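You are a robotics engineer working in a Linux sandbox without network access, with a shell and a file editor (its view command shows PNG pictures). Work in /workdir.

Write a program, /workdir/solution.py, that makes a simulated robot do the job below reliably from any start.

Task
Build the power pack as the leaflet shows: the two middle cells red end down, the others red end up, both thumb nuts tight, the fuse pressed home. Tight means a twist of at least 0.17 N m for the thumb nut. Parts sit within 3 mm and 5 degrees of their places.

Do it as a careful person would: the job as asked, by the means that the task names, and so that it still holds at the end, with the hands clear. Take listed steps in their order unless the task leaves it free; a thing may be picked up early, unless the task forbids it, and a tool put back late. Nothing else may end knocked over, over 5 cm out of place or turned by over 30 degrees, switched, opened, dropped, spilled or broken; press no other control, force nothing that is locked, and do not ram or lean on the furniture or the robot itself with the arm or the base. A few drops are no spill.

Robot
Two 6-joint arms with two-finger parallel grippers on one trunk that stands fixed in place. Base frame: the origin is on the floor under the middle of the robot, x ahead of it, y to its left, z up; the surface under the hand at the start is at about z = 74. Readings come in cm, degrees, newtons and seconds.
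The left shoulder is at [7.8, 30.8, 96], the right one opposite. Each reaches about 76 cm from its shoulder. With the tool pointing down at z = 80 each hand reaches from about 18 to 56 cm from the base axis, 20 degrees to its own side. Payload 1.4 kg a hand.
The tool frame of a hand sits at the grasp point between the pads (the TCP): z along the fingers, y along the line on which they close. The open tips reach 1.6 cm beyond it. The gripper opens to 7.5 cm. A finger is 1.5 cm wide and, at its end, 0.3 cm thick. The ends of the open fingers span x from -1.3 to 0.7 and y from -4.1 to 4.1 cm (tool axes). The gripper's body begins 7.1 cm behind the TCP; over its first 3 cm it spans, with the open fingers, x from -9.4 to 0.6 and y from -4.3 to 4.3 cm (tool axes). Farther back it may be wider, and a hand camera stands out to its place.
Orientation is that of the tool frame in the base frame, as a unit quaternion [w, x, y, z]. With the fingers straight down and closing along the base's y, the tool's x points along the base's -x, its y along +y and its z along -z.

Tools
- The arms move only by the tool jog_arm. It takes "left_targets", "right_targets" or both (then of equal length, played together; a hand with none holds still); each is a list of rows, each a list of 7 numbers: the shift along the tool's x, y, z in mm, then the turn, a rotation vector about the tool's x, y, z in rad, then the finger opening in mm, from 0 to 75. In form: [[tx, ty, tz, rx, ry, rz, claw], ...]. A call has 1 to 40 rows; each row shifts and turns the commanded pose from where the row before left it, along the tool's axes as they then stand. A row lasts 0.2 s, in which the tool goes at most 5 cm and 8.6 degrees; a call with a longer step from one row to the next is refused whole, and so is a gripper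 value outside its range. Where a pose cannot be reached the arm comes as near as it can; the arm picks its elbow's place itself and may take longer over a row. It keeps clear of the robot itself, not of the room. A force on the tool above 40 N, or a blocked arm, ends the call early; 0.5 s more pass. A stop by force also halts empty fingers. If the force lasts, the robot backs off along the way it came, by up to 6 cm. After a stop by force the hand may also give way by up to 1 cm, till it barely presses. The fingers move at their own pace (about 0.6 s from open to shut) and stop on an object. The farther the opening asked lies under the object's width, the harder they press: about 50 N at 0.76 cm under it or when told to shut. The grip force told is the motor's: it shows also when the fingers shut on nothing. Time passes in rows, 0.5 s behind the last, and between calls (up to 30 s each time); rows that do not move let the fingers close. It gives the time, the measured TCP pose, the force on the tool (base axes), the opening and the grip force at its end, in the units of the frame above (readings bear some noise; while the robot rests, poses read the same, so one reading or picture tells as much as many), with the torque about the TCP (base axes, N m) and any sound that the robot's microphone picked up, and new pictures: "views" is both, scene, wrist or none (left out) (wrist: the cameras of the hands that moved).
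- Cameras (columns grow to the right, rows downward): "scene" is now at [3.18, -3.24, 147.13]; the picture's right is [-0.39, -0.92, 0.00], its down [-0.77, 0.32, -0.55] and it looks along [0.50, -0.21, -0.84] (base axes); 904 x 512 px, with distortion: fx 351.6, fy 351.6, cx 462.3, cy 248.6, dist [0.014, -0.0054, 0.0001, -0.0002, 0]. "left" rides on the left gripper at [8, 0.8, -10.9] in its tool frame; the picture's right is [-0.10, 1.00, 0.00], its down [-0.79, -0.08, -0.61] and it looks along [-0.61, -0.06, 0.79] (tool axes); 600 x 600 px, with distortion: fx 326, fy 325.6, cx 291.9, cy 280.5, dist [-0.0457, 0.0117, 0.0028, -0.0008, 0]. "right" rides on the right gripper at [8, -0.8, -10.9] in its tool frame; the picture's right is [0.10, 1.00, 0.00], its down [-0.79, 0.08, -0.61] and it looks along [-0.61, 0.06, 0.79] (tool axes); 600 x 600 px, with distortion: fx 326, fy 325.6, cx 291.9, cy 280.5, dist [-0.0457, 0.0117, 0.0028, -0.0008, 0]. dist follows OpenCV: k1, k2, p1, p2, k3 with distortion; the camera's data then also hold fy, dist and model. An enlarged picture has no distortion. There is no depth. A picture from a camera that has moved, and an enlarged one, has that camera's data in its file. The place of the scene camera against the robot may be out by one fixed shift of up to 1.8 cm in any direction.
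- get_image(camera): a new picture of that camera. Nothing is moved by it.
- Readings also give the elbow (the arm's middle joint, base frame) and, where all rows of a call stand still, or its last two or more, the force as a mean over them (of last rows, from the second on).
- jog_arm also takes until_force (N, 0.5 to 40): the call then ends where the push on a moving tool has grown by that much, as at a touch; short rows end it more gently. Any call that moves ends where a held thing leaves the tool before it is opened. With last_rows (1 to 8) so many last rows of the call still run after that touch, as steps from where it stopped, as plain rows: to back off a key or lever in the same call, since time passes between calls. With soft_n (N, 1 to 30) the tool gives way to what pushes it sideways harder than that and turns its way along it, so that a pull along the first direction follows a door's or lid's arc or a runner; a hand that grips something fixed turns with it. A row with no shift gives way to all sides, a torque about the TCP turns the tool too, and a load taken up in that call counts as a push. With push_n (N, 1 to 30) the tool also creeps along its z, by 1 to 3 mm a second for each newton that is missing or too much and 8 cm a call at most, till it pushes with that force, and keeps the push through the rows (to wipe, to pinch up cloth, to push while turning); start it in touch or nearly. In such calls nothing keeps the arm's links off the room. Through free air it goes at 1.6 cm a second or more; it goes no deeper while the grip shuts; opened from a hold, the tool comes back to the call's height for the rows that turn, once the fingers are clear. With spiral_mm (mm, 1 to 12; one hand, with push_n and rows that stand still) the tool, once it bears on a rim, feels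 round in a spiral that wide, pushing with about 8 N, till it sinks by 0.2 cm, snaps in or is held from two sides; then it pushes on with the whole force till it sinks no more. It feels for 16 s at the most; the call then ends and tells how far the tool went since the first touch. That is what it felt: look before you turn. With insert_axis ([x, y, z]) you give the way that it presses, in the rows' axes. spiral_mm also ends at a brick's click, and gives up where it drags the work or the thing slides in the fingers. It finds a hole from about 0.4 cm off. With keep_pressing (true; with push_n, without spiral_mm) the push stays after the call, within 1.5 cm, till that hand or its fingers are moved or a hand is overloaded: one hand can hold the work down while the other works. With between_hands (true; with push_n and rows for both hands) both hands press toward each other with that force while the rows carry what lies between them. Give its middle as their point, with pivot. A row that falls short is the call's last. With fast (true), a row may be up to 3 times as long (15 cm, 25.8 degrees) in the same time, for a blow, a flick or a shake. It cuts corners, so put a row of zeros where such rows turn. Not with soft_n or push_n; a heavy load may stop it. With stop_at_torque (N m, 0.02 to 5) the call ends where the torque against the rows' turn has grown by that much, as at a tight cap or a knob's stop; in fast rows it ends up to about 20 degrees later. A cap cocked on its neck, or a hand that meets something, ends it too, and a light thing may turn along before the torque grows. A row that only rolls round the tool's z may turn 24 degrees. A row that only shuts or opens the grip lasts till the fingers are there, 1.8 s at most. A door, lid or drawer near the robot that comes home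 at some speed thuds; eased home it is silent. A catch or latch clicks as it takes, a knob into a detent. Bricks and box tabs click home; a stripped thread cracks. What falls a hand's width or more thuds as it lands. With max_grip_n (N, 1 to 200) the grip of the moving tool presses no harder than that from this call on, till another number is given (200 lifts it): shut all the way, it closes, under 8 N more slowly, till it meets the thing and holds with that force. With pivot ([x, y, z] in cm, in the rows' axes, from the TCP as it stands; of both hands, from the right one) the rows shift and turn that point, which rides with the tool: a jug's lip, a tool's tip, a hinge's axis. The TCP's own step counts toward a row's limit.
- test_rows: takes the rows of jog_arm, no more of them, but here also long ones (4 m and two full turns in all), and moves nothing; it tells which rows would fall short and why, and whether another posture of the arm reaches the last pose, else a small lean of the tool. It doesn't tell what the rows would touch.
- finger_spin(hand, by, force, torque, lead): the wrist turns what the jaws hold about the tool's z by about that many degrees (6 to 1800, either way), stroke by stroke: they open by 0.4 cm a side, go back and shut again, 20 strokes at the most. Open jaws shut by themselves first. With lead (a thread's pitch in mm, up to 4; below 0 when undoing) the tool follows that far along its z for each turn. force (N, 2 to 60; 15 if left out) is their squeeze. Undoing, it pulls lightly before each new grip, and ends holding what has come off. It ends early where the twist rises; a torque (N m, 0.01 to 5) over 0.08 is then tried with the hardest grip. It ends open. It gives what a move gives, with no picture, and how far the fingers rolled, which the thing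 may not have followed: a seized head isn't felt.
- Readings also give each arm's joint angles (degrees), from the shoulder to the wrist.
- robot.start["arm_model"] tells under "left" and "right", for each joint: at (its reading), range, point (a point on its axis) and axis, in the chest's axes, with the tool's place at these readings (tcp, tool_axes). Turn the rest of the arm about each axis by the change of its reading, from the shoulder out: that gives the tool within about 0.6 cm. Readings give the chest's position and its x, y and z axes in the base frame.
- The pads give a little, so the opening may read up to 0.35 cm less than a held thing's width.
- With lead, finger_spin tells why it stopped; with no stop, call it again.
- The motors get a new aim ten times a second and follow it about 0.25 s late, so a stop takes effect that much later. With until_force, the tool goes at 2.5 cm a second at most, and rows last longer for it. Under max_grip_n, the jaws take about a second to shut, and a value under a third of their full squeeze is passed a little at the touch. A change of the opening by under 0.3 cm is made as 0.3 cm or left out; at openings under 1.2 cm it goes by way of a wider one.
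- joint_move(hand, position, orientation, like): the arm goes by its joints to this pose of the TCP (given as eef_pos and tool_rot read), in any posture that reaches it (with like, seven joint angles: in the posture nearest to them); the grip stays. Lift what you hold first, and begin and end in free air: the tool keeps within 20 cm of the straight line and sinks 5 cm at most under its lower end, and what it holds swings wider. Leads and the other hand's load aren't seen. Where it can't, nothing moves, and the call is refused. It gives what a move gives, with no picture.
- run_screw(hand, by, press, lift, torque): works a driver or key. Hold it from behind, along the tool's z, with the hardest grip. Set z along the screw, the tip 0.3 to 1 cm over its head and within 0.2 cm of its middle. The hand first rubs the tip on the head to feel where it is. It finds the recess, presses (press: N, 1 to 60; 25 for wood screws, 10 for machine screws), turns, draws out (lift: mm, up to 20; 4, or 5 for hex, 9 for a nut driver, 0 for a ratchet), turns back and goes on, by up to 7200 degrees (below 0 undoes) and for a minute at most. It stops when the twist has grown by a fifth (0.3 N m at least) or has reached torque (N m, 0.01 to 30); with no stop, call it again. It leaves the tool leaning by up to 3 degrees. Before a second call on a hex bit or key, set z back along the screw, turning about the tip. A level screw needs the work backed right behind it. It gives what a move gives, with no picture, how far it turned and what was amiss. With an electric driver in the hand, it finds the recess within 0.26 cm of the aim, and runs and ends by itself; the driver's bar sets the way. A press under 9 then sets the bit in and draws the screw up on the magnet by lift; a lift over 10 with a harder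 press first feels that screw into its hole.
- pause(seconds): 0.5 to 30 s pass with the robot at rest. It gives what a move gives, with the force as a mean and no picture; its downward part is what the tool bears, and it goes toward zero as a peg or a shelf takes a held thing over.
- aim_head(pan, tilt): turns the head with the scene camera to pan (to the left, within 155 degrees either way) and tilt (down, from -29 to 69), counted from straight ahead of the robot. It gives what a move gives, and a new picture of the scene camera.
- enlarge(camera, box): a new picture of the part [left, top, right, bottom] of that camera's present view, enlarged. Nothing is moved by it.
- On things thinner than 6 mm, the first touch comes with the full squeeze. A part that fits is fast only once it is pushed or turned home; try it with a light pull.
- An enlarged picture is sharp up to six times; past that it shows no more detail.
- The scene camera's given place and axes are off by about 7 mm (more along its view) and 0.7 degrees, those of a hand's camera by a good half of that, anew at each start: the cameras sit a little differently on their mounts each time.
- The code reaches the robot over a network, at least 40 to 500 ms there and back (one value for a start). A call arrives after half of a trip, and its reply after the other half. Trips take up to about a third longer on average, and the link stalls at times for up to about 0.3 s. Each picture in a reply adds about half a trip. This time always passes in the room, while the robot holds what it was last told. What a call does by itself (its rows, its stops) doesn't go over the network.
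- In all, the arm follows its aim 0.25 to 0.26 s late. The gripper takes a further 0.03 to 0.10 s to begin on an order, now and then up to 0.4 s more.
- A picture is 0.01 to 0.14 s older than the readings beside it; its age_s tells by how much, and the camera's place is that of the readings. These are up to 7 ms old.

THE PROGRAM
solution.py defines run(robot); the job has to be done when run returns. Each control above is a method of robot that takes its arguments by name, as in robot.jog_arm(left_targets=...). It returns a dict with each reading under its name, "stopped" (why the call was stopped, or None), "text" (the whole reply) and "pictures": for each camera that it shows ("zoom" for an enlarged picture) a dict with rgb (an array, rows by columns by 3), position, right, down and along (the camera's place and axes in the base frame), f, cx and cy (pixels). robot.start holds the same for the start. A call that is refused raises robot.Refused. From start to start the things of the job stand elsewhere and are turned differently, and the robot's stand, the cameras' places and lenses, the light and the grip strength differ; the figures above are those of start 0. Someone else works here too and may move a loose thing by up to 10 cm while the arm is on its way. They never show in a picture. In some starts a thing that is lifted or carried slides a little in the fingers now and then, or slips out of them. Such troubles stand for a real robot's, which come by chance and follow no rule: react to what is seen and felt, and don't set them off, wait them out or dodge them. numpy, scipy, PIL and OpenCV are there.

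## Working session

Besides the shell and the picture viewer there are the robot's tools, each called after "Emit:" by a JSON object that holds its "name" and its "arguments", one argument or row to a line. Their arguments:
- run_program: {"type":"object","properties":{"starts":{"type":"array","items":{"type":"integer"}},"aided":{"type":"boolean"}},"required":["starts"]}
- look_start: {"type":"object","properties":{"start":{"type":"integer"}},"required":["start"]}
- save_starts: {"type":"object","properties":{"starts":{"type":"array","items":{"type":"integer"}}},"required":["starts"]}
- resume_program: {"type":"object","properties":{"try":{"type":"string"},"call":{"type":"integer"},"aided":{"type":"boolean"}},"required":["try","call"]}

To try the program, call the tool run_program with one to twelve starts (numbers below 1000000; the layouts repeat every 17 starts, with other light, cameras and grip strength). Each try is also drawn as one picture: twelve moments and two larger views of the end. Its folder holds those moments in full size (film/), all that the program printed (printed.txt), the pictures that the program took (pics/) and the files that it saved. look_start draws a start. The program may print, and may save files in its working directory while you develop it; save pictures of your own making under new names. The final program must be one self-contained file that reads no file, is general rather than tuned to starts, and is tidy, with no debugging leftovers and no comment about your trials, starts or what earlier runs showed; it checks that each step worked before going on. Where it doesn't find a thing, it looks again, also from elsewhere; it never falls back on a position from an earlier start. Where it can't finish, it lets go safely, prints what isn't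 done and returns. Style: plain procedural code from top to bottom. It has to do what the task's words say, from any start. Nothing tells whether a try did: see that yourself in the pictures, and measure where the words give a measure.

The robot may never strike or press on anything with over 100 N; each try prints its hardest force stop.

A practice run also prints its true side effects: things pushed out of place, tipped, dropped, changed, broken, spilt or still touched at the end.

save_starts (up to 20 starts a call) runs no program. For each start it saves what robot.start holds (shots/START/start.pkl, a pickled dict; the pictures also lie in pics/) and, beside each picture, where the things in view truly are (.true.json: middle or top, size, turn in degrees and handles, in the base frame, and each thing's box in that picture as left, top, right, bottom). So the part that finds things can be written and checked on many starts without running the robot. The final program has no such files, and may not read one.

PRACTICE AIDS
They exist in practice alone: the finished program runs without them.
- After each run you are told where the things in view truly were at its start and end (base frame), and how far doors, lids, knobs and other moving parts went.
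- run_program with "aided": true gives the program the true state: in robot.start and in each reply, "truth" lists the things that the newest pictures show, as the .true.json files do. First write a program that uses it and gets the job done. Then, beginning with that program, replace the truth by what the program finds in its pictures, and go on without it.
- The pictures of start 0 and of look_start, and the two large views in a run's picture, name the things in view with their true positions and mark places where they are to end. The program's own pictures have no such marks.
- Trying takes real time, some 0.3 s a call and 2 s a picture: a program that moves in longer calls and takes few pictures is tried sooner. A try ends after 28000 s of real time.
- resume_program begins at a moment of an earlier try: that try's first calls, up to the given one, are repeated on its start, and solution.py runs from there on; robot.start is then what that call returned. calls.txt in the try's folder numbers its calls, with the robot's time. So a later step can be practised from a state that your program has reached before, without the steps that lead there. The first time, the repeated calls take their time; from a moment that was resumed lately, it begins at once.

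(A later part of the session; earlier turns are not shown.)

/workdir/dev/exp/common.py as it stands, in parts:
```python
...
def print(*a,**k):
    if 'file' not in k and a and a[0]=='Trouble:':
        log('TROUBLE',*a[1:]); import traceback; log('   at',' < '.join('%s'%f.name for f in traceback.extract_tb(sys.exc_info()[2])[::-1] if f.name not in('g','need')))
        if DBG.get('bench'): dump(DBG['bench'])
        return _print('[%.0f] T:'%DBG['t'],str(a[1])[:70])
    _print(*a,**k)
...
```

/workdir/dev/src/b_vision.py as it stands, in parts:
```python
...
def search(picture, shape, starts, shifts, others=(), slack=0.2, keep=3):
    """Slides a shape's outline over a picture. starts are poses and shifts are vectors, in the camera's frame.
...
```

```bash
cd /workdir/dev; cat src/e_arm.py src/k_nut.py
```

```text
# ----------------------------------------------------------------------------- driving the arms
# The joints lag behind their aim by a band of friction. Every move leads each joint by that band,
# and ends by taking the lead away, so that the arm does not creep on.

BAND = np.array([0.35, 0.72, 0.72, 0.62, 0.68, 0.62])
LAG = np.array([0.05, 0.1, 0.08, 0.17, 0.17, 0.17])
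STIFFNESS = np.array([1.4, 1.4, 1.4, 0.175, 0.175, 0.12])
ROW_TIME = 0.2


class Trouble(Exception):
    """A step did not go as planned."""


def need(fact, trouble):
    if not fact:
        raise Trouble(trouble)


def make_arm(robot, hand):
    """An arm's state: its true joint angles q, its aim in the readings' terms, how far it sags, and what it holds."""
    read, lens = inverse(hand, read_pose(robot.start, hand)), robot.start["pictures"][hand]
    mount = inv(read_pose(robot.start, hand)) @ camera_frame(lens)
    return dict(robot=robot, hand=hand, q=read, aim=read, offset=OFFSET[hand], band=BAND.copy(), sag=np.zeros(6),
                lens=lens, mount=mount, given_mount=mount, claw=7.5, claw_told=7.5, width=robot.start[hand + "_grip_width"], held=None)


def tool(arm):
    return forward(arm["hand"], arm["q"])


def take_reply(arm, reply):
    read = inverse(arm["hand"], read_pose(reply, arm["hand"]))
    if read is None:
        read = np.array(reply[arm["hand"] + "_joint angles"])[[0, 1, 3, 4, 5, 6]] - (0, 0, 0, 0, 90, 0)
        read[[0, 4, 5]] *= -SIDE[arm["hand"]]
    arm.update(q=read + arm["offset"], width=reply[arm["hand"] + "_grip_width"], reply=reply)
    arm["snap_heard"] = arm.get("snap_heard") or "snap" in reply["text"]


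def send(arm, aims, **options):
    """Sends a series of joint aims as rows, after one for the fingers if they are to move. Gives why the arm stopped early, or None."""
    hand, rows, ends, last = arm["hand"], [], [], arm["aim"]
    stride = 3 if options.get("fast") else 1
    for aim in [last] * (arm["claw"] != arm["claw_told"]) + list(aims):
        d = difference(forward(hand, last), forward(hand, aim))
        n = int(max(np.linalg.norm(d[:3]) / 4.8, np.degrees(np.linalg.norm(d[3:])) / 8.3) / stride) + 1
        for k in range(n):
            d = difference(*(forward(hand, last + (aim - last) * j / n) for j in (k, k + 1)))
            rows.append([*(10 * d[:3]).tolist(), *d[3:].tolist(), 10 * float(arm["claw"])])
        ends += between(last, aim, n)
        last = aim
    for first in range(0, len(rows), 40):
        arm.update(aim=ends[first:first + 40][-1], claw_told=arm["claw"])
        reply = arm["robot"].jog_arm(**{hand + "_targets": rows[first:first + 40]}, views="none", **options)
        take_reply(arm, reply)
        stopped = reply["stopped"] or ("it fell short" if "out of reach" in reply["text"] else None)
        if stopped:
            take_reply(arm, arm["robot"].pause(seconds=0.8))
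            arm["aim"] = arm["q"] - arm["offset"] - arm["sag"]
            return stopped
    return None


def drive(arm, path, wait=2, free=True, press=0.0, **options):
    """Follows joint angles, one set to a row, bearing straight down with press newtons.

    In free air, the miss at the end is learnt from."""
    path = np.r_[[arm["q"]], path]
    load = -press * np.degrees(jacobian(arm["hand"], path[-1])[2]) / 100 / STIFFNESS
    speed = np.gradient(np.r_[path, path[-1:]], axis=0)[:-1] / ROW_TIME
    speed[[0, -1]] = 0
    way, run, aims = np.zeros(6), np.zeros(6), []
    for k, q in enumerate(path):
        step = path[min(k + 1, len(path) - 1)] - path[max(k - 1, 0)]
        turned = (abs(step) > 0.04) & (np.sign(step) != way)
        way = np.where(turned, np.sign(step), way)
        run = np.where(turned, 0, run) + abs(q - path[max(k - 1, 0)])
        band = arm["band"] + (0, 0.95 * max(np.sin(np.radians(q[1])), 0), 0, 0, 0, 0)
        aims.append(q + way * band + LAG * speed[k])
    stopped = send(arm, np.array(aims + aims[-1:] * wait + [path[-1]]) + load - arm["offset"] - arm["sag"], **options)
    if free and not stopped:
        lost = arm["q"] - path[-1]
        arm["aim"] = arm["aim"] + np.where(abs(lost) > 4, lost, 0)
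        miss = np.where(run > 0.7, arm["q"] - path[-1], 0).clip(-0.8, 0.8)
        arm["sag"] = np.clip(arm["sag"] + 0.6 * miss, -3, 3)
        arm["band"] = np.clip(arm["band"] - 0.1 * way * miss, 0.6 * BAND, 1.6 * BAND)
    return stopped


def renew_aim(arm):
    """Makes the place where an arm stands its aim. Rows only tell changes, so the aim as reckoned here may drift."""
    hand, reply = arm["hand"], arm["reply"]
    with contextlib.suppress(arm["robot"].Refused):
        arm["reply"] = arm["robot"].joint_move(hand=hand, position=list(reply[hand + "_eef_pos"]),
                                               orientation=list(reply[hand + "_tool_rot"]), like=list(reply[hand + "_joint angles"]))
        arm.update(aim=arm["q"] - arm["offset"], sag=np.zeros(6))
        take_reply(arm, arm["reply"])


def between(a, b, n=None):
    """Joint angles on the way from a to b, without a."""
    n = n or int(abs(b - a).max() / 3) + 1
    return [a + (b - a) * k / n for k in range(1, n + 1)]


def straight(hand, A, B):
    """Joint angles along a straight line between two tool poses, or None where it leaves the arm's reach."""
    d = difference(A, B)
    n = int(max(np.linalg.norm(d[:3]), np.degrees(np.linalg.norm(d[3:])) / 3)) + 1
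    path = [inverse(hand, nudge(A, d * k / n)) for k in range(1, n + 1)]
    return None if any(q is None for q in path) else path


def paced(arm, path, speed):
    """One set of joint angles to a row along a path, easing in and out of speed (cm/s)."""
    path = np.r_[[arm["q"]], path]
    poses = [forward(arm["hand"], q) for q in path]
    steps = np.array([difference(A, B) for A, B in zip(poses, poses[1:])])
    rows = np.max([np.linalg.norm(steps[:, :3], axis=1) / (speed * ROW_TIME),
                   np.degrees(np.linalg.norm(steps[:, 3:], axis=1)) / min(7.2, 0.7 * speed),
                   abs(np.diff(path, axis=0)).max(1) / 9], axis=0)
    done = np.r_[0, np.cumsum(rows + 1e-6)]
    n = int(done[-1] + 2.6)
    pace = np.minimum(1, np.minimum(np.arange(n) + 1.2, np.arange(n)[::-1] + 0.7) / 2.2)
    return np.array([np.interp(np.cumsum(pace) / pace.sum() * done[-1], done, joint) for joint in path.T]).T


def set_fingers(arm, opening):
    arm["claw"] = float(np.clip(opening, 0, 7.5))
    send(arm, [arm["aim"]])


def steering(arm, goal):
    """The changes of the turret, shoulder, wrist and roll that take the held part to the place and heading of goal.

    Also gives the part's shift for a degree of each joint."""
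    T, J, used = tool(arm) @ arm["hold"], jacobian(arm["hand"], arm["q"]), [0, 1, 3, 5]
    shift = J[:3] + np.cross(np.radians(J[3:].T), T[:3, 3] - tool(arm)[:3, 3]).T
    miss = np.r_[goal[:3, 3] - T[:3, 3], np.degrees(rotvec(goal[:3, :3] @ T[:3, :3].T))[2]]
    change = np.zeros(6)
    change[used] = np.linalg.solve(np.r_[shift, J[5:]][:, used], miss)
    return change, shift


def trim(arm, goal, span, within):
    """Sets the joints so that lowering the shoulder alone takes the held part, out to span, to the pose goal.

    Joints stick when they are moved by a little, so those that are off back away and come in afresh.
    Tells whether any had to."""
    change, shift = steering(arm, goal)
    sideways = np.linalg.norm(shift - np.outer(shift[:, 1], shift[2] / shift[2, 1]), axis=0)
    off = abs(change) * (sideways + (0, 0, 0, 0, 0, np.radians(span))) > within
    if off.any():
        there = arm["q"] + off * change
        away = there + off * (0.9, 0, 0, np.copysign(1.7, shift[2, 3]), 0, 1.4)
        drive(arm, between(arm["q"], away, 2) + [away] + between(away, there, 4))
    return off.any()


def dip(arm, goal, depth):
    """Lowers the shoulder alone, until the held part is by depth below the pose goal."""
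    change, shift = steering(arm, goal)
    drive(arm, between(arm["q"], arm["q"] + (0, change[1] - depth / shift[2, 1], 0, 0, 0, 0), 4), free=False)


def hover(arm, T, height):
    """Goes to where the shoulder alone lowers the tool by height to T. The turret has play, so it comes from one side."""
    q = inverse(arm["hand"], T)
    need(q is not None, "a place is out of the %s arm's reach" % arm["hand"])
    q[1] += height / jacobian(arm["hand"], q)[2, 1]
    away = q + (0.9, -1.2, 0, 0, 0, 0)
    drive(arm, [*paced(arm, between(arm["q"], away), 6), *between(away, q, 4)])


# ----------------------------------------------------------------------------- room for the hands

def body_of(solids):
    """Solids gathered for distance tests."""
    points, planes = [], []
    for s in solids:
        edges = s["edges"][:, :3]
        points.append(move_points(s["frame"], edges[::1 + len(edges) // 110]))
        planes.append(s["planes"] * (1, 1, 1, -1) @ inv(s["frame"]))
    sizes = np.array([len(p) for p in planes])
    return dict(points=np.concatenate(points), planes=np.concatenate(planes), starts=np.cumsum(sizes) - sizes)


def outside(body, points):
    """How far the nearest of the points lies outside a body; a little less than that by its corners."""
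    if not len(points):
        return np.inf
    heights = body["planes"][:, :3] @ points.T + body["planes"][:, 3:]
    return float(np.maximum.reduceat(heights, body["starts"]).min())


@functools.lru_cache(200)
def hand_solids(opening):
    return fingers(opening) + PALM + WRIST


@functools.lru_cache(200)
def hand_body(opening):
    return body_of(hand_solids(opening))


def moved(body, T):
    points = move_points(T, body["points"])
    return dict(body, points=points, planes=body["planes"] @ inv(T), low=points.min(0), high=points.max(0))


def gap(body, obstacles, enough=3.0):
    """The room between a body and other bodies, counted no further than enough."""
    for other in obstacles:
        if enough > 0 and (other["low"] < body["high"] + enough).all() and (other["high"] > body["low"] - enough).all():
            for a, b in ((body, other), (other, body)):
                near = ((b["points"] > a["low"] - enough) & (b["points"] < a["high"] + enough)).all(1)
                enough = min(enough, outside(a, b["points"][near]))
    return enough


# ----------------------------------------------------------------------------- screwing a nut down
# The pack stands loose on the table. While a nut is wrung tight, the hand bears down on it, or the pack would turn along.

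PITCH, NUT_HOME, SNUG, TIGHT = 0.1, 8.65, 0.125, 0.28


def on_nut(nut, turn, height=0.0):
    """The tool's pose on a nut that sits on its rod, turned clockwise by turn."""
    return nut["pose"] @ pose(pointing(-turn), (0, 0, 0.62 + TIP + height))


def stroke_ends(bench, hand, nut):
    """The first and the last turn of the longest stroke that a hand can make round a nut."""
    around, poses = obstacles(bench, pack(bench)), {turn: on_nut(nut, turn) for turn in range(0, 360, 4)}
    rolls = sorted((inverse(hand, T)[5], turn) for turn, T in poses.items()
                   if min(room(hand, lifted(T, z)) for z in (0, 2.5)) > 6 and gap(hand_at(T, 4), around) > 1)
    rolls = np.reshape(rolls, (-1, 2))
    turns = max(np.split(rolls[:, 1], np.flatnonzero(np.diff(rolls[:, 0]) > 9) + 1), key=len)
    return turns[:1].sum() + np.array([0, 4 * max(len(turns) - 1, 0)])


def swing(arm, nut, turns, heights=(0,), press=0.0):
    """Rolls the hand round a nut from one turn to another, through a series of heights.

    While it presses on the nut it goes slowly, so as not to drag the pack about."""
    n = int(abs(turns[1] - turns[0]) / (7.2 if press else 15)) + 3
    pace = np.minimum(1, np.minimum(np.arange(n) + 1, np.arange(n)[::-1] + 0.7) / 2.5)
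    path = [inverse(arm["hand"], on_nut(nut, np.interp(s, (0, 1), turns), np.interp(s, np.linspace(0, 1, len(heights)), heights)))
            for s in np.cumsum(pace) / pace.sum()]
    need(all(q is not None for q in path), "the nut is out of the %s arm's reach" % arm["hand"])
    stopped = drive(arm, path, fast=not press, free=not press, press=press)
    need(not stopped, "the hand on the nut was stopped: %s" % stopped)


def turn_of(arm, nut, ends):
    """How far round a nut the hand stands, counted like the ends of its stroke."""
    R = (inv(on_nut(nut, ends.mean())) @ tool(arm))[:3, :3]
    return ends.mean() + np.degrees(np.arctan2(R[1, 0], R[0, 0]))


def see_nut(bench, arm, nut, swung=0):
    """Measures the pose of the pack, which may have swung round the nut by so many degrees, and the nut's height on its rod."""
    picture, shape = close_look(bench, arm, [bench["base"], nut], 0.7), pack_shape(bench)
    fits, others = [], in_sight(picture, nut["pose"], 15, company(bench, pack(bench)))
    for turn in range(0, int(swung), 7):
        T = nut["pose"] @ pose(rz(-turn)) @ inv(nut["pose"]) @ bench["base"]["pose"]
        fits.append(fit(picture, shape, T, nut["pose"], (0.4, 0.4, 0.15, 0.5, 0.5, 4), others))
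        if fits[-1][1] > 0.62:
            break
    if fits:
        set_base(bench, max(fits, key=lambda f: f[1])[0])
    see_pack(bench, picture, 1.5)
    others = in_sight(picture, nut["pose"], 2, company(bench, [nut]))
    starts = [lifted(nut["pose"], NUT_HOME + height - nut["seat"][2, 3]) for height in (0.05, 0.3, 0.55)]
    T, score = max((fit(picture, NUT, A, A, (0.05, 0.05, 0.2, 0.5, 0.5, 0.5), others, (0.2,)) for A in starts), key=lambda f: f[1])
    need(score > 0.4, "the nut is not seen on its rod")
    nut.update(seat=lifted(nut["seat"], T[2, 3] - nut["pose"][2, 3]), pose=lifted(nut["pose"], T[2, 3] - nut["pose"][2, 3]))


def is_tight(twists):
    """Whether the twists that were felt since a nut got snug show it to be tight."""
    return len(twists) > 2 and np.mean(twists[-2:]) > TIGHT or len(twists) > 9 and np.mean(twists[-6:]) > TIGHT - 0.06


def screw_on(arm, nut, ends):
    """Turns the gripped nut to the end of the stroke, or till it is tight: the nearer to its seat, the shorter the steps."""
    turn, twists, press = ends[0], nut["twists"], 6
    while turn < ends[1] and not is_tight(twists) and len(twists) < 13 and arm["width"] > 1.9:
        while twists and press < 26:
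            press += 10
            swing(arm, nut, (turn, turn), press=press)
        left = nut["seat"][2, 3] - NUT_HOME - PITCH * (turn - ends[0]) / 360
        last, turn = turn, min(turn + (4 if twists else max(30, 360 * (left - 0.2) / PITCH)), ends[1])
        swing(arm, nut, (last, turn), press=press)
        twists.append(arm["reply"][arm["hand"] + "_ft_torque"][2])
        if np.mean(twists[-3:]) < SNUG:
            twists.clear()
            press = 6


def tighten(bench, step):
    """Screws a step's nut down till it is tight, and looks whether it is down."""
    if not part_of(bench, step):
        seat_part(bench, step)
    nut = part_of(bench, step)
    nut["twists"] = nut.get("twists", [])[-3:]
    arm = max(bench["arms"], key=lambda a: np.ptp(stroke_ends(bench, a["hand"], nut)) - np.linalg.norm(tool(a) - nut["pose"]))
    ends, arm["claw"] = stroke_ends(bench, arm["hand"], nut), 3.9
    need(np.ptp(ends) > 40, "no hand has room to turn the nut")
    travel(bench, arm, on_nut(nut, ends[0], 2.5))
    see_nut(bench, arm, nut)
    for _ in range(int(3600 / np.ptp(ends)) + 4):
        if is_tight(nut["twists"]) or len(nut["twists"]) > 12:
            break
        ends = stroke_ends(bench, arm["hand"], nut)
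        for _ in range(2):
            miss = difference(tool(arm), on_nut(nut, ends[0]))
            if np.linalg.norm(miss[:3]) > 0.27 or abs(miss[5]) > 0.1:
                swing(arm, nut, (turn_of(arm, nut, ends), ends[0]), (max(miss[2], 0.6), 0.5, 0))
        set_fingers(arm, 0)
        need(arm["width"] > 1.9, "the fingers did not shut on the nut")
        try:
            screw_on(arm, nut, ends)
        finally:
            drive(arm, [arm["q"]], 1, free=False)
            arm["claw"] = 3.9
        turn = turn_of(arm, nut, ends)
        swing(arm, nut, (turn, ends[0]), (0.2, 0.5, 0.5, 0.5, 0.5, 0))
        see_nut(bench, arm, nut, turn - ends[0] + 8)
    lift(arm, 2.5)
    need(is_tight(nut["twists"]), "the nut does not get tight")
    need(nut["seat"][2, 3] < NUT_HOME + 0.25, "the nut has jammed before it is down")
```

```bash
cd /workdir/dev; cat src/a_math.py src/d_kin.py src/f_calib.py src/l_base.py; sed -n 150,200p exp/common.py; cat exp/full.py rs.sh build.sh
```

```text
import contextlib
import functools
import itertools

import numpy as np
import cv2
from scipy.optimize import least_squares
from scipy.spatial import ConvexHull
from scipy.spatial.transform import Rotation

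UP = np.array([0.0, 0.0, 1.0])
TABLE = 74.0


# ----------------------------------------------------------------------------- poses (cm, degrees)

def rot(v):
    return cv2.Rodrigues(np.array(v, float).reshape(3, 1))[0]


def rotvec(R):
    return Rotation.from_matrix(R).as_rotvec()


def rx(degrees):
    c, s = np.cos(np.radians(degrees)), np.sin(np.radians(degrees))
    return np.array([[1, 0, 0], [0, c, -s], [0, s, c]])


def ry(degrees):
    c, s = np.cos(np.radians(degrees)), np.sin(np.radians(degrees))
    return np.array([[c, 0, s], [0, 1, 0], [-s, 0, c]])


def rz(degrees):
    c, s = np.cos(np.radians(degrees)), np.sin(np.radians(degrees))
    return np.array([[c, -s, 0], [s, c, 0], [0, 0, 1]])


def pose(R=None, p=(0, 0, 0)):
    T = np.eye(4)
    if R is not None:
        T[:3, :3] = R
    T[:3, 3] = p
    return T


def inv(T):
    return pose(T[:3, :3].T, -T[:3, :3].T @ T[:3, 3])


def rigid(T):
    """A pose freed of rounding errors."""
    return pose(rot(rotvec(T[:3, :3])), T[:3, 3])


def move_points(T, points):
    return np.asarray(points, float) @ T[:3, :3].T + T[:3, 3]


def unit(v):
    return v / np.maximum(np.linalg.norm(v, axis=-1, keepdims=True), 1e-9)


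# ----------------------------------------------------------------------------- the arms' geometry
# Joint angles are counted as on the right arm, with the wrist's sideways joint from its middle.
# The true angles are the readings plus OFFSET, which is found by calibration.

SIDE = {"left": 1, "right": -1}
OTHER = {"left": "right", "right": "left"}
LOW = np.array([-120, -60, 28, -86, -84, -115.0])
HIGH = np.array([120, 112, 171, 86, 84, 115.0])
OFFSET = {hand: np.zeros(6) for hand in SIDE}
AXES = (2, 1, 1, 1, 0, 2)


def link_frames(hand, q):
    """The frames of the six joints and of the tool."""
    steps = [pose(rz(q[0]), (6, 30 * SIDE[hand], 96)), pose(ry(q[1]), (2, 0, 0)), pose(ry(q[2]), (0, 0, 26.4)),
             pose(ry(q[3]), (-6, 0, 24.5)), pose(rx(q[4]), (0, 0, 7.4)), pose(rz(q[5])), pose(p=(4.4, 0, 16.625))]
    frames = [steps[0]]
    for step in steps[1:]:
        frames.append(frames[-1] @ step)
    return frames


def forward(hand, q):
    return link_frames(hand, q)[-1]


def jacobian(hand, q):
    """The tool's shift (cm) and turn (degrees) in base axes for a degree of each joint."""
    frames = link_frames(hand, q)
    axes = np.array([F[:3, a] for F, a in zip(frames, AXES)])
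    arms = frames[-1][:3, 3] - np.array([F[:3, 3] for F in frames[:6]])
    return np.r_[np.radians(np.cross(axes, arms).T), axes.T]


def inverse(hand, T):
    """The joint angles for a tool pose, or None where it is too far."""
    wrist = T[:3, 3] - T[:3, :3] @ (4.4, 0, 16.625) - (6, 30 * SIDE[hand], 96)
    q1 = np.degrees(np.arctan2(wrist[1], wrist[0]))
    M = rz(-q1) @ T[:3, :3]
    pitch = np.degrees(np.arctan2(M[0, 2], M[2, 2])) % 360
    q5 = np.degrees(np.arcsin(np.clip(-M[1, 2], -1, 1)))
    N = (ry(pitch) @ rx(q5)).T @ M
    out = np.hypot(wrist[0], wrist[1]) - 2 - 7.4 * np.sin(np.radians(pitch))
    up = wrist[2] - 7.4 * np.cos(np.radians(pitch))
    forearm = np.hypot(24.5, 6)
    c = (out ** 2 + up ** 2 - 26.4 ** 2 - forearm ** 2) / (2 * 26.4 * forearm)
    if abs(c) > 1:
        return None
    bend = np.arccos(c)
    q2 = np.degrees(np.arctan2(out, up) - np.arctan2(forearm * np.sin(bend), 26.4 + forearm * c))
    q3 = np.degrees(bend + np.arctan2(6, 24.5))
    return np.array([q1, q2, q3, pitch - q2 - q3, q5, np.degrees(np.arctan2(N[1, 0], N[0, 0]))])


def room(hand, T):
    """How many degrees the joints keep from their limits at a tool pose; negative where it is out of reach."""
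    q = inverse(hand, T)
    return -90.0 if q is None else float(np.minimum(q - OFFSET[hand] - LOW, HIGH + OFFSET[hand] - q).min())


def pointing(yaw, lean=0.0):
    """The tool pointing down with its camera toward -x, its tip leaning away from the camera, then turned by yaw."""
    return rz(yaw) @ ry(180 - lean)


def read_pose(reply, hand):
    w, x, y, z = reply[hand + "_tool_rot"]
    return pose(Rotation.from_quat([x, y, z, w]).as_matrix(), reply[hand + "_eef_pos"])


# ----------------------------------------------------------------------------- looking with the hands

SIGHT = unit(np.array([-0.42, 0.0, 0.91]))


def corners_of(shape, T):
    return np.concatenate([move_points(T @ s["frame"], s["corners"]) for s in shape])


def grid(reach, step, heights=(0.0,)):
    ticks = np.arange(-round(reach / step), round(reach / step) + 1) * step
    return np.array([(x, y, z) for x in ticks for y in ticks for z in heights if np.hypot(x, y) <= reach + step / 2])


def hand_picture(arm, u, v, half):
    """A square from a hand's camera, enlarged, with the camera's calibrated pose and the fingers that are in the way."""
    size = min(arm["lens"]["rgb"].shape[:2])
    half = int(np.clip(half, size / 8, size / 2))
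    u, v = np.clip((u, v), half, size - half).astype(int).tolist()
    reply = arm["robot"].enlarge(camera=arm["hand"], box=[u - half, v - half, u + half, v + half])
    picture = prepare(reply["pictures"]["zoom"])
    own = placed(hand_outline(round(arm["width"], 1)), inv(arm["mount"]))
    return dict(picture, frame=tool(arm) @ arm["mount"], own=own, covered=coverage(picture, own))


@functools.lru_cache(200)
def hand_outline(opening):
    return fingers(opening + 0.1, 0.1) + PALM


def look(arm, points, margin=1.5):
    """A picture from a hand's camera that takes in these places."""
    lens = arm["lens"]
    seen = move_points(inv(tool(arm) @ arm["mount"]), points)
    uv = np.clip(project(lens, seen), 0, lens["rgb"].shape[0])
    half = np.ptp(uv, axis=0).max() / 2 + margin * lens["f"] / max(seen[:, 2].mean(), 5)
    return hand_picture(arm, *(uv.min(0) + uv.max(0)) / 2, half)


def coverage(picture, solids):
    """Marks the pixels that these solids, given in the camera's frame, cover."""
    mask = np.zeros(picture["image"].shape[:2], np.float32)
    for s in solids:
        corners = move_points(s["frame"], s["corners"])
        corners = corners[corners[:, 2] > 0.5]
        if len(corners) > 2:
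            cv2.fillConvexPoly(mask, cv2.convexHull(project(picture, corners).clip(-4000, 4000).astype(np.int32)), 1)
    return mask


def sighting_poses(hand, target, count):
    """Joint angles, as unlike each other as may be, from which a hand's camera sees a target from the robot's side."""
    options = []
    bearing = np.degrees(np.arctan2(target[1] - 30 * SIDE[hand], target[0] - 6))
    for turn, lean, sway, height in itertools.product(range(-90, 91, 15), (-10, 5, 20, 35), (-15, 0, 15), (17, 21)):
        R = rz(bearing + turn) @ rx(sway) @ pointing(0, lean)
        sight, camera = R @ SIGHT, R @ (8, 0, -10.9)
        distance = (TABLE + height + camera[2] - target[2]) / max(-sight[2], 0.01)
        T = pose(R, target - distance * sight - camera)
        front = move_points(T, hand_body(7.5)["points"])[:, 0].max()
        if distance < 40 and room(hand, T) > 6 and T[0, 3] > 20 and front < target[0] + 5 and T[1, 3] * SIDE[hand] > -18:
            options.append(inverse(hand, T))
    if len(options) <= count:
        return options
    options = np.array(options)
    chosen = [options[np.argmin(np.linalg.norm(options - options.mean(0), axis=1))]]
    while len(chosen) < count:
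        apart = np.linalg.norm((options[:, None] - np.array(chosen)) * (1, 1, 1, 1, 1, 0.7), axis=2)
        chosen.append(options[apart.min(1).argmax()])
    return sorted(chosen, key=lambda q: q[5] * SIDE[hand])


def find_fingers(arm, pictures):
    """Sets the camera's place on the hand from the fingers' outline in pictures with different backgrounds."""
    picture = dict(pictures[0], image=np.percentile([p["image"] for p in pictures], 75, axis=0).astype(np.float32))
    del picture["covered"]
    shape, expected = fingertips(), inv(arm["mount"])
    T = search(picture, shape, [expected], grid(1.0, 0.1, (-1, -0.5, 0, 0.5, 1)), slack=0.12, keep=1)[0][1]
    T, score, _ = refine(picture, shape, T, expected, (0.5, 0.5, 0.5, 0.02, 0.02, 0.02), reach=0.3)
    arm["fingers"] = (T, np.array([0.06, 0.04, 0.1])) if score > 0.6 else (expected, np.full(3, 0.35))


def solve_offsets(arms, sightings, base):
    """Fits the joints' offsets, the cameras' mounts and the base's place to all sightings of the base."""

    def unpack(x):
        fits = {arm["hand"]: (v[:6], inv(nudge(arm["fingers"][0], np.r_[v[6:9], np.radians(v[9:])])))
                for arm, v in zip(arms, x[4:].reshape(-1, 12))}
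        return fits, pose(p=x[:3]) @ base @ pose(rz(x[3]))

    def misses(x):
        fits, place = unpack(x)
        out = [x[:4] / (0.7, 0.7, 0.03, 0.4)]
        out += [v / np.r_[[2.5] * 6, arm["fingers"][1], [0.3] * 3] for arm, v in zip(arms, x[4:].reshape(-1, 12))]
        for hand, read, seen in sightings:
            d = difference(forward(hand, read + fits[hand][0]) @ fits[hand][1] @ seen, place)
            out.append(np.r_[d[:3] / (0.06, 0.06, 0.08), np.degrees(d[3:]) / 0.25])
        return np.concatenate(out)

    result = least_squares(misses, np.zeros(4 + 12 * len(arms)), loss="soft_l1", f_scale=2)
    fits, place = unpack(result.x)
    for arm in arms:
        offset, arm["mount"] = fits[arm["hand"]]
        arm["q"] = arm["q"] - arm["offset"] + offset
        arm["offset"][:] = offset
    return place, float(np.sqrt(np.mean(result.fun[-6 * len(sightings):] ** 2)))


def park_pose(hand):
    return inverse(hand, pose(pointing(0), (22, 45 * SIDE[hand], 100)))


def calibrate(arms, base):
    """Looks at the base from several postures of each arm to learn where the hands and cameras truly are."""
    sightings, expected = [], base
    for arm in arms:
        arm.update(q=arm["q"] - arm["offset"], mount=arm["given_mount"], fingers=(inv(arm["given_mount"]), np.full(3, 0.35)))
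        arm["offset"][:] = 0
    for arm in arms:
        lens, pictures, before = arm["lens"], [], len(sightings)
        for q in sighting_poses(arm["hand"], base[:3, 3] + 2 * UP, 5):
            drive(arm, paced(arm, between(arm["q"], q), 20))
            picture = hand_picture(arm, lens["cx"], lens["cy"] - 0.2 * lens["f"], 0.58 * lens["f"])
            pictures.append(picture)
            view = inv(picture["frame"])
            starts = [view @ expected @ pose(rz(turn)) for turn in (-6, 0, 6)]
            fits = []
            for _, T in search(picture, BASE, starts, grid(5, 0.3, (-2, 0, 2)), slack=0.3, keep=2):
                for reach in (1.0, 0.3):
                    T, score, _ = refine(picture, BASE, T, T, (2, 2, 2, 4, 4, 4), picture["own"], reach)
                fits.append((score, T))
            score, T = max(fits, key=lambda fit: fit[0])
            if score > 0.6:
                sightings.append((arm["hand"], arm["q"] - arm["offset"], T))
                expected, _ = solve_offsets(arms, sightings, base)
        drive(arm, paced(arm, between(arm["q"], park_pose(arm["hand"])), 20))
        need(len(sightings) >= before + 3, "the %s hand's camera does not see the base" % arm["hand"])
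        find_fingers(arm, pictures)
    place, misfit = solve_offsets(arms, sightings, base)
    need(misfit < 3.5, "the looks at the base do not agree")
    return place


# ----------------------------------------------------------------------------- drawing the base near

TOLLS = dict.fromkeys(GRIPS, 1) | {"board": 2.5, "frame": 1.5}


def awkwardness(T):
    """How hard it is for the hands to work on a base at T; nil where all of it lies well within reach."""
    x, y, _ = move_points(T, [(*at, 0) for at in POSTS + SOCKETS]).T
    return max(np.hypot(x - 6, 30 - abs(y)).max() - 42, 0) ** 2 / 4 + max(29 - x.min(), 0) ** 2 / 3


def slide_path(A, B):
    d = difference(A, B)
    n = int(max(np.linalg.norm(d[:3]) / 1.5, np.degrees(abs(d[5])) / 8)) + 1
    return [nudge(A, d * k / n) for k in range(n + 1)]


def plan_slide(bench):
    """The base's poses on the way to the best place for the work, and the parts that lie in that way."""
    start, things = bench["base"]["pose"], standing(bench, pack(bench))
    rim = np.argwhere(cv2.morphologyEx(bench["bare"], cv2.MORPH_GRADIENT, np.ones((2, 2))))[::3, ::-1] / MAP_SCALE + MAP_CORNER
    clouds = [move_points(thing["pose"], kind_body(thing["kind"])["points"])[::3, :2] for thing in things] + [rim]
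    points, firsts = np.concatenate(clouds), np.cumsum([0] + [len(cloud) for cloud in clouds[:-1]])
    tolls = np.array([t.get("toll", TOLLS.get(t["kind"], 99)) for t in things] + [99])

    def gaps(T):
        return np.minimum.reduceat((abs((points - T[:2, 3]) @ T[:2, :2]) - BASE[0]["corners"].max(0)[:2]).max(1), firsts)

    options, at_start = [], gaps(start)
    for x, y, turn in itertools.product(np.arange(29, 46, 1.5), np.arange(-24, 25, 1.5), (0, -12, 12, -25, 25, -45, 45, -70, 70)):
        T = pose(rz(turn) @ start[:3, :3], (x, y, start[2, 3]))
        options.append((awkwardness(T) + 1.2 + np.linalg.norm(T[:3, 3] - start[:3, 3]) / 20 + (turn / 40) ** 2, T))
    best = (awkwardness(start), [], [])
    for cost, T in sorted(options, key=lambda option: option[0]):
        if cost >= best[0]:
            break
        path = slide_path(start, T)
        hit = np.any([gaps(P) < np.minimum(1.4, at_start - 0.3 + 0.12 * k) for k, P in enumerate(path)], axis=0)
        hit |= gaps(T) < np.where(tolls < 99, 2.0, 0)
        if cost + tolls[hit].sum() < best[0]:
            best = (cost + tolls[hit].sum(), path, [thing for thing, bad in zip(things, hit) if bad])
    return best[1:]


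def slide_base(bench, path):
    """Takes the base by a post and slides it over the table, as far along a path as one grip will go."""
    base, around, options = bench["base"], obstacles(bench, pack(bench)), []
    for hand, grip in itertools.product(SIDE, GRIPS["base"]):
        plan = stance(hand, "base", base["pose"], grip, obstacles(bench), 2.0, 8)
        poses = [T @ grip["tool"] for T in path] if plan else []
        poses = list(itertools.takewhile(lambda T: room(hand, T) > 3 and gap(hand_at(T, 3), around) > 0.8, poses))
        while poses and room(hand, lifted(poses[-1], 8, -poses[-1][:3, 2])) < 1:
            poses.pop()
        if len(poses) > 1:
            options.append((plan["cost"] + strain(min(room(hand, T) for T in poses)) + 3 * (len(path) - len(poses)), plan, len(poses)))
    need(options, "no hand can draw the base nearer")
    _, plan, count = min(options, key=lambda option: option[0])
    arm, grip = bench["arms"][plan["hand"] == "left"], plan["grip"]
    arm["claw"] = grip["width"] + 2.0
    bench["tried"].append(grip)
    travel(bench, arm, lifted(plan["tool"], 8, plan["up"]))
    see_pack(bench, close_look(bench, arm, [base], 2.0), 2.0)
    grasp(arm, base, grip, base["pose"] @ grip["tool"], plan["up"], 8)
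    end = pose(path[count - 1][:3, :3] @ path[0][:3, :3].T @ base["pose"][:3, :3], np.r_[path[count - 1][:2, 3], base["pose"][2, 3]])
    joints = [inverse(arm["hand"], T @ inv(arm["hold"])) for T in slide_path(base["pose"], end)[1:]]
    stopped = drive(arm, paced(arm, [q for q in joints if q is not None], 4), free=False)
    set_base(bench, level(tool(arm) @ arm["hold"]))
    release(arm, -tool(arm)[:3, 2], 8, 2.0)
    see_pack(bench, close_look(bench, arm, [base], 3.0), 3.0)
    need(not stopped, "the base does not slide")


def shut_in(bench, T):
    """The loose parts that the finished pack at T would keep the hands from."""
    built = [moved(kind_body(step["kind"]), T @ step["seat"]) for step in STEPS[:-1]] + [moved(kind_body("base"), T)]
    near = [thing for thing in standing(bench, pack(bench)) if thing["kind"] in GRIPS and "toll" not in thing
            and np.linalg.norm(thing["pose"][:2, 3] - T[:2, 3]) < 20]
    picks = [best_pick(thing["kind"], thing["pose"], obstacles(bench, [thing] + pack(bench)) + built) for thing in near]
    return [thing for thing, pick in zip(near, picks) if not pick]


def last_job(bench, kind, T):
    """The job of the last part of a kind, with the base at T."""
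    step = [step for step in STEPS if step["kind"] == kind][-1]
    return make_job(bench, kind, T @ step["seat"], step["rise"])


def set_aside(bench, parts, T):
    """Moves one of these parts to where it is not in the way, and at hand for a base at T.

    If there is no room for any of them, they are to be shunned."""
    picks = [(best_pick(part["kind"], part["pose"], obstacles(bench, [part]), hands=[hand]), part) for part in parts for hand in SIDE]
    options = []
    for plan, part in sorted((pick for pick in picks if pick[0]), key=lambda pick: pick[0]["total"]):
        if not options or part is options[0][2]:
            job = last_job(bench, part["kind"], T)
            put = best_rest(bench, part, plan["hand"], plan["grip"], job, (ROOMY, SCANT))
            options += [(plan["total"] + put["total"], plan, part, job)] if put else []
    if options:
        _, plan, part, job = min(options, key=lambda option: option[0])
        if pick_up(bench, part, plan):
            put_down(bench, holder(bench), job)
    else:
        for part in parts:
            part["toll"] = 99


def ready_base(bench):
    """Brings the base to where the hands can work on it, after clearing the way."""
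    if not holder(bench):
        hunt(bench, [kind for kind in COUNTS if kind in GRIPS])
    for _ in range(14):
        path, parts = plan_slide(bench)
        end = (path or [bench["base"]["pose"]])[-1]
        bench["reserved"] *= 0
        for T, margin in [(T, 1.4) for T in path] + [(end, 2.0)]:
            footprint(move_points(T, prism(outline_box(8.15 + margin, 4.43 + margin), 0, 1, "none", step=9)["corners"]), bench["reserved"])
        parts = parts or shut_in(bench, end)
        if holder(bench):
            put_down(bench, holder(bench), last_job(bench, holder(bench)["held"]["kind"], end))
        elif parts:
            set_aside(bench, parts, end)
        elif path:
            slide_base(bench, path)
        else:
            return
    raise Trouble("the base does not get within reach")
FROM=None
_persist=persist; _open=open_bench; _run=run; _solve=solve_offsets; _find=find_missing
def solve_offsets(arms,sightings,base):
    r=_solve(arms,sightings,base); log('  calib',len(sightings),'rms %.2f'%r[1],r[0][:3,3]); return r
def find_missing(bench,picture,kinds):
    n=len(bench['things']); _find(bench,picture,kinds)
    log('  found',[(t['kind'],middle_of(t).round(1).tolist()) for t in bench['things'][n:]],'missing',missing(bench,COUNTS))
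    shot(picture,[(shape_of(t),t['pose'],[]) for t in bench['things'] if np.linalg.norm(t['pose'][:3,3]-picture['frame'][:3,3])>15 and (inv(picture['frame'])@t['pose'])[2,3]>10],'find')
def open_bench(robot,arms):
    if FROM:
        b=load(robot,FROM); DBG['skip']=b.get('done',0); DBG['bench']=b
        for a in b['arms']: a['lens']=dict(a['lens'],rgb=np.zeros((600,600,0)))
        if b.get('trouble'): DBG['retry']=True
        return b
    b=DBG['bench']=_open(robot,arms); b['done']=0; save(b,'s0'); return b
def persist(bench,action,*d):
    if DBG.get('skip'): DBG['skip']-=1; return True
    if DBG.pop('retry',0): bench['trouble']=False; clear_hands(bench); survey(bench)
    log('==',action.__name__,d and d[0]['name']); ok=_persist(bench,action,*d)
    if ok: bench['done']+=1; save(bench,'s%d'%bench['done'])
    return ok
def dump(bench):
    bench['trouble']=True; save(bench,'t%d'%DBG['calls']); bench['trouble']=False; pickle.dump(DBG.get('tracks'),open('tracks%d.pkl'%DBG['calls'],'wb'))
def run(robot):
    try: _run(Spy(robot))
    except Exception:
        import traceback; log(traceback.format_exc()); _print(traceback.format_exc()[-500:])
        if DBG.get('bench'): dump(DBG['bench'])
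_make_arm=make_arm
def make_arm(robot,hand): return None if FROM else _make_arm(robot,hand)
#!/bin/bash
# rs.sh RUN checkpoint : builds for resume ; rs.sh alone: builds for a whole run
cd /workdir/dev
if [ -z "$1" ]; then sed -i "1s#.*#FROM=None#" exp/full.py; else sed -i "1s#.*#FROM='/workdir/runs/$1/$2.pkl'#" exp/full.py; grep "SAVED $2 " ../runs/$1/log.txt; fi
./build.sh full
#!/bin/bash
cd /workdir/dev
cat src/*.py ${1:+exp/common.py exp/$1.py} > /workdir/solution.py
python3 -m py_compile /workdir/solution.py && wc -l /workdir/solution.py
```

```bash
cd /workdir/dev; cp -r src /workdir/dev/src_0900; grep -h "pack score" ../runs/04[0-4]*/log.txt | grep -v start57 | python3 -c "
import sys,re,numpy as np
s=np.array([max(map(float,re.search(r'score \[(.*?)\]',l)[1].split(','))) for l in sys.stdin]); print(len(s),np.histogram(s,[0,.2,.3,.4,.5,.6,.7,1])[0])"
for r in ../runs/04[0-4]*/log.txt; do case $r in *start57*) continue;; esac; grep -H -E "pack score \[0\.[0-4][0-9]?\]" $r | cut -c9-90; done | head -20; cat ed.py; sed -n 1,12p ../runs/044_start57/pics/*zoom*.json 2>/dev/null | head -5; python3 -c "
import cv2,glob
print({cv2.imread(f).shape for f in sorted(glob.glob('/workdir/runs/044_start57/pics/*.png'))[:30]})"
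```

```text
1073 [ 44   6   0   0   6 146 871]
def sub(f,a,b):
    f='/workdir/dev/'+(f if '/' in f or f.endswith('.py') else [x for x in __import__('glob').glob('/workdir/dev/src/%s_*.py'%f)][0][13:])
    s=open(f).read(); assert s.count(a)==1,(f,a,s.count(a)); open(f,'w').write(s.replace(a,b))
{"position": [4.43, -1.27, 147.88], "right": [-0.1391, -0.9903, 0.0], "down": [-0.7803, 0.1096, -0.6157], "along": [0.6097, -0.0857, -0.788], "f": 961.7, "cx": 712.6, "cy": 343.4, "age_s": 0.081}
{"position": [4.43, -1.27, 147.88], "right": [-0.1391, -0.9903, 0.0], "down": [-0.7803, 0.1096, -0.6157], "along": [0.6097, -0.0857, -0.788], "f": 971.1, "cx": 715.0, "cy": -134.0, "age_s": 0.097}
{"position": [4.43, -1.27, 147.88], "right": [-0.1391, -0.9903, 0.0], "down": [-0.7803, 0.1096, -0.6157], "along": [0.6097, -0.0857, -0.788], "f": 961.2, "cx": 43.9, "cy": 343.5, "age_s": 0.092}
{"position": [4.43, -1.27, 147.88], "right": [-0.1391, -0.9903, 0.0], "down": [-0.7803, 0.1096, -0.6157], "along": [0.6097, -0.0857, -0.788], "f": 970.6, "cx": 40.1, "cy": -133.7, "age_s": 0.111}
{"position": [21.89, 14.15, 95.35], "right": [0.3856, 0.9213, -0.0504], "down": [0.2985, -0.0729, 0.9516], "along": [0.8731, -0.382, -0.3032], "f": 497.1, "cx": 300.6, "cy": 407.4, "age_s": 0.091}
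{(512, 904, 3), (513, 904, 3), (600, 600, 3)}
```

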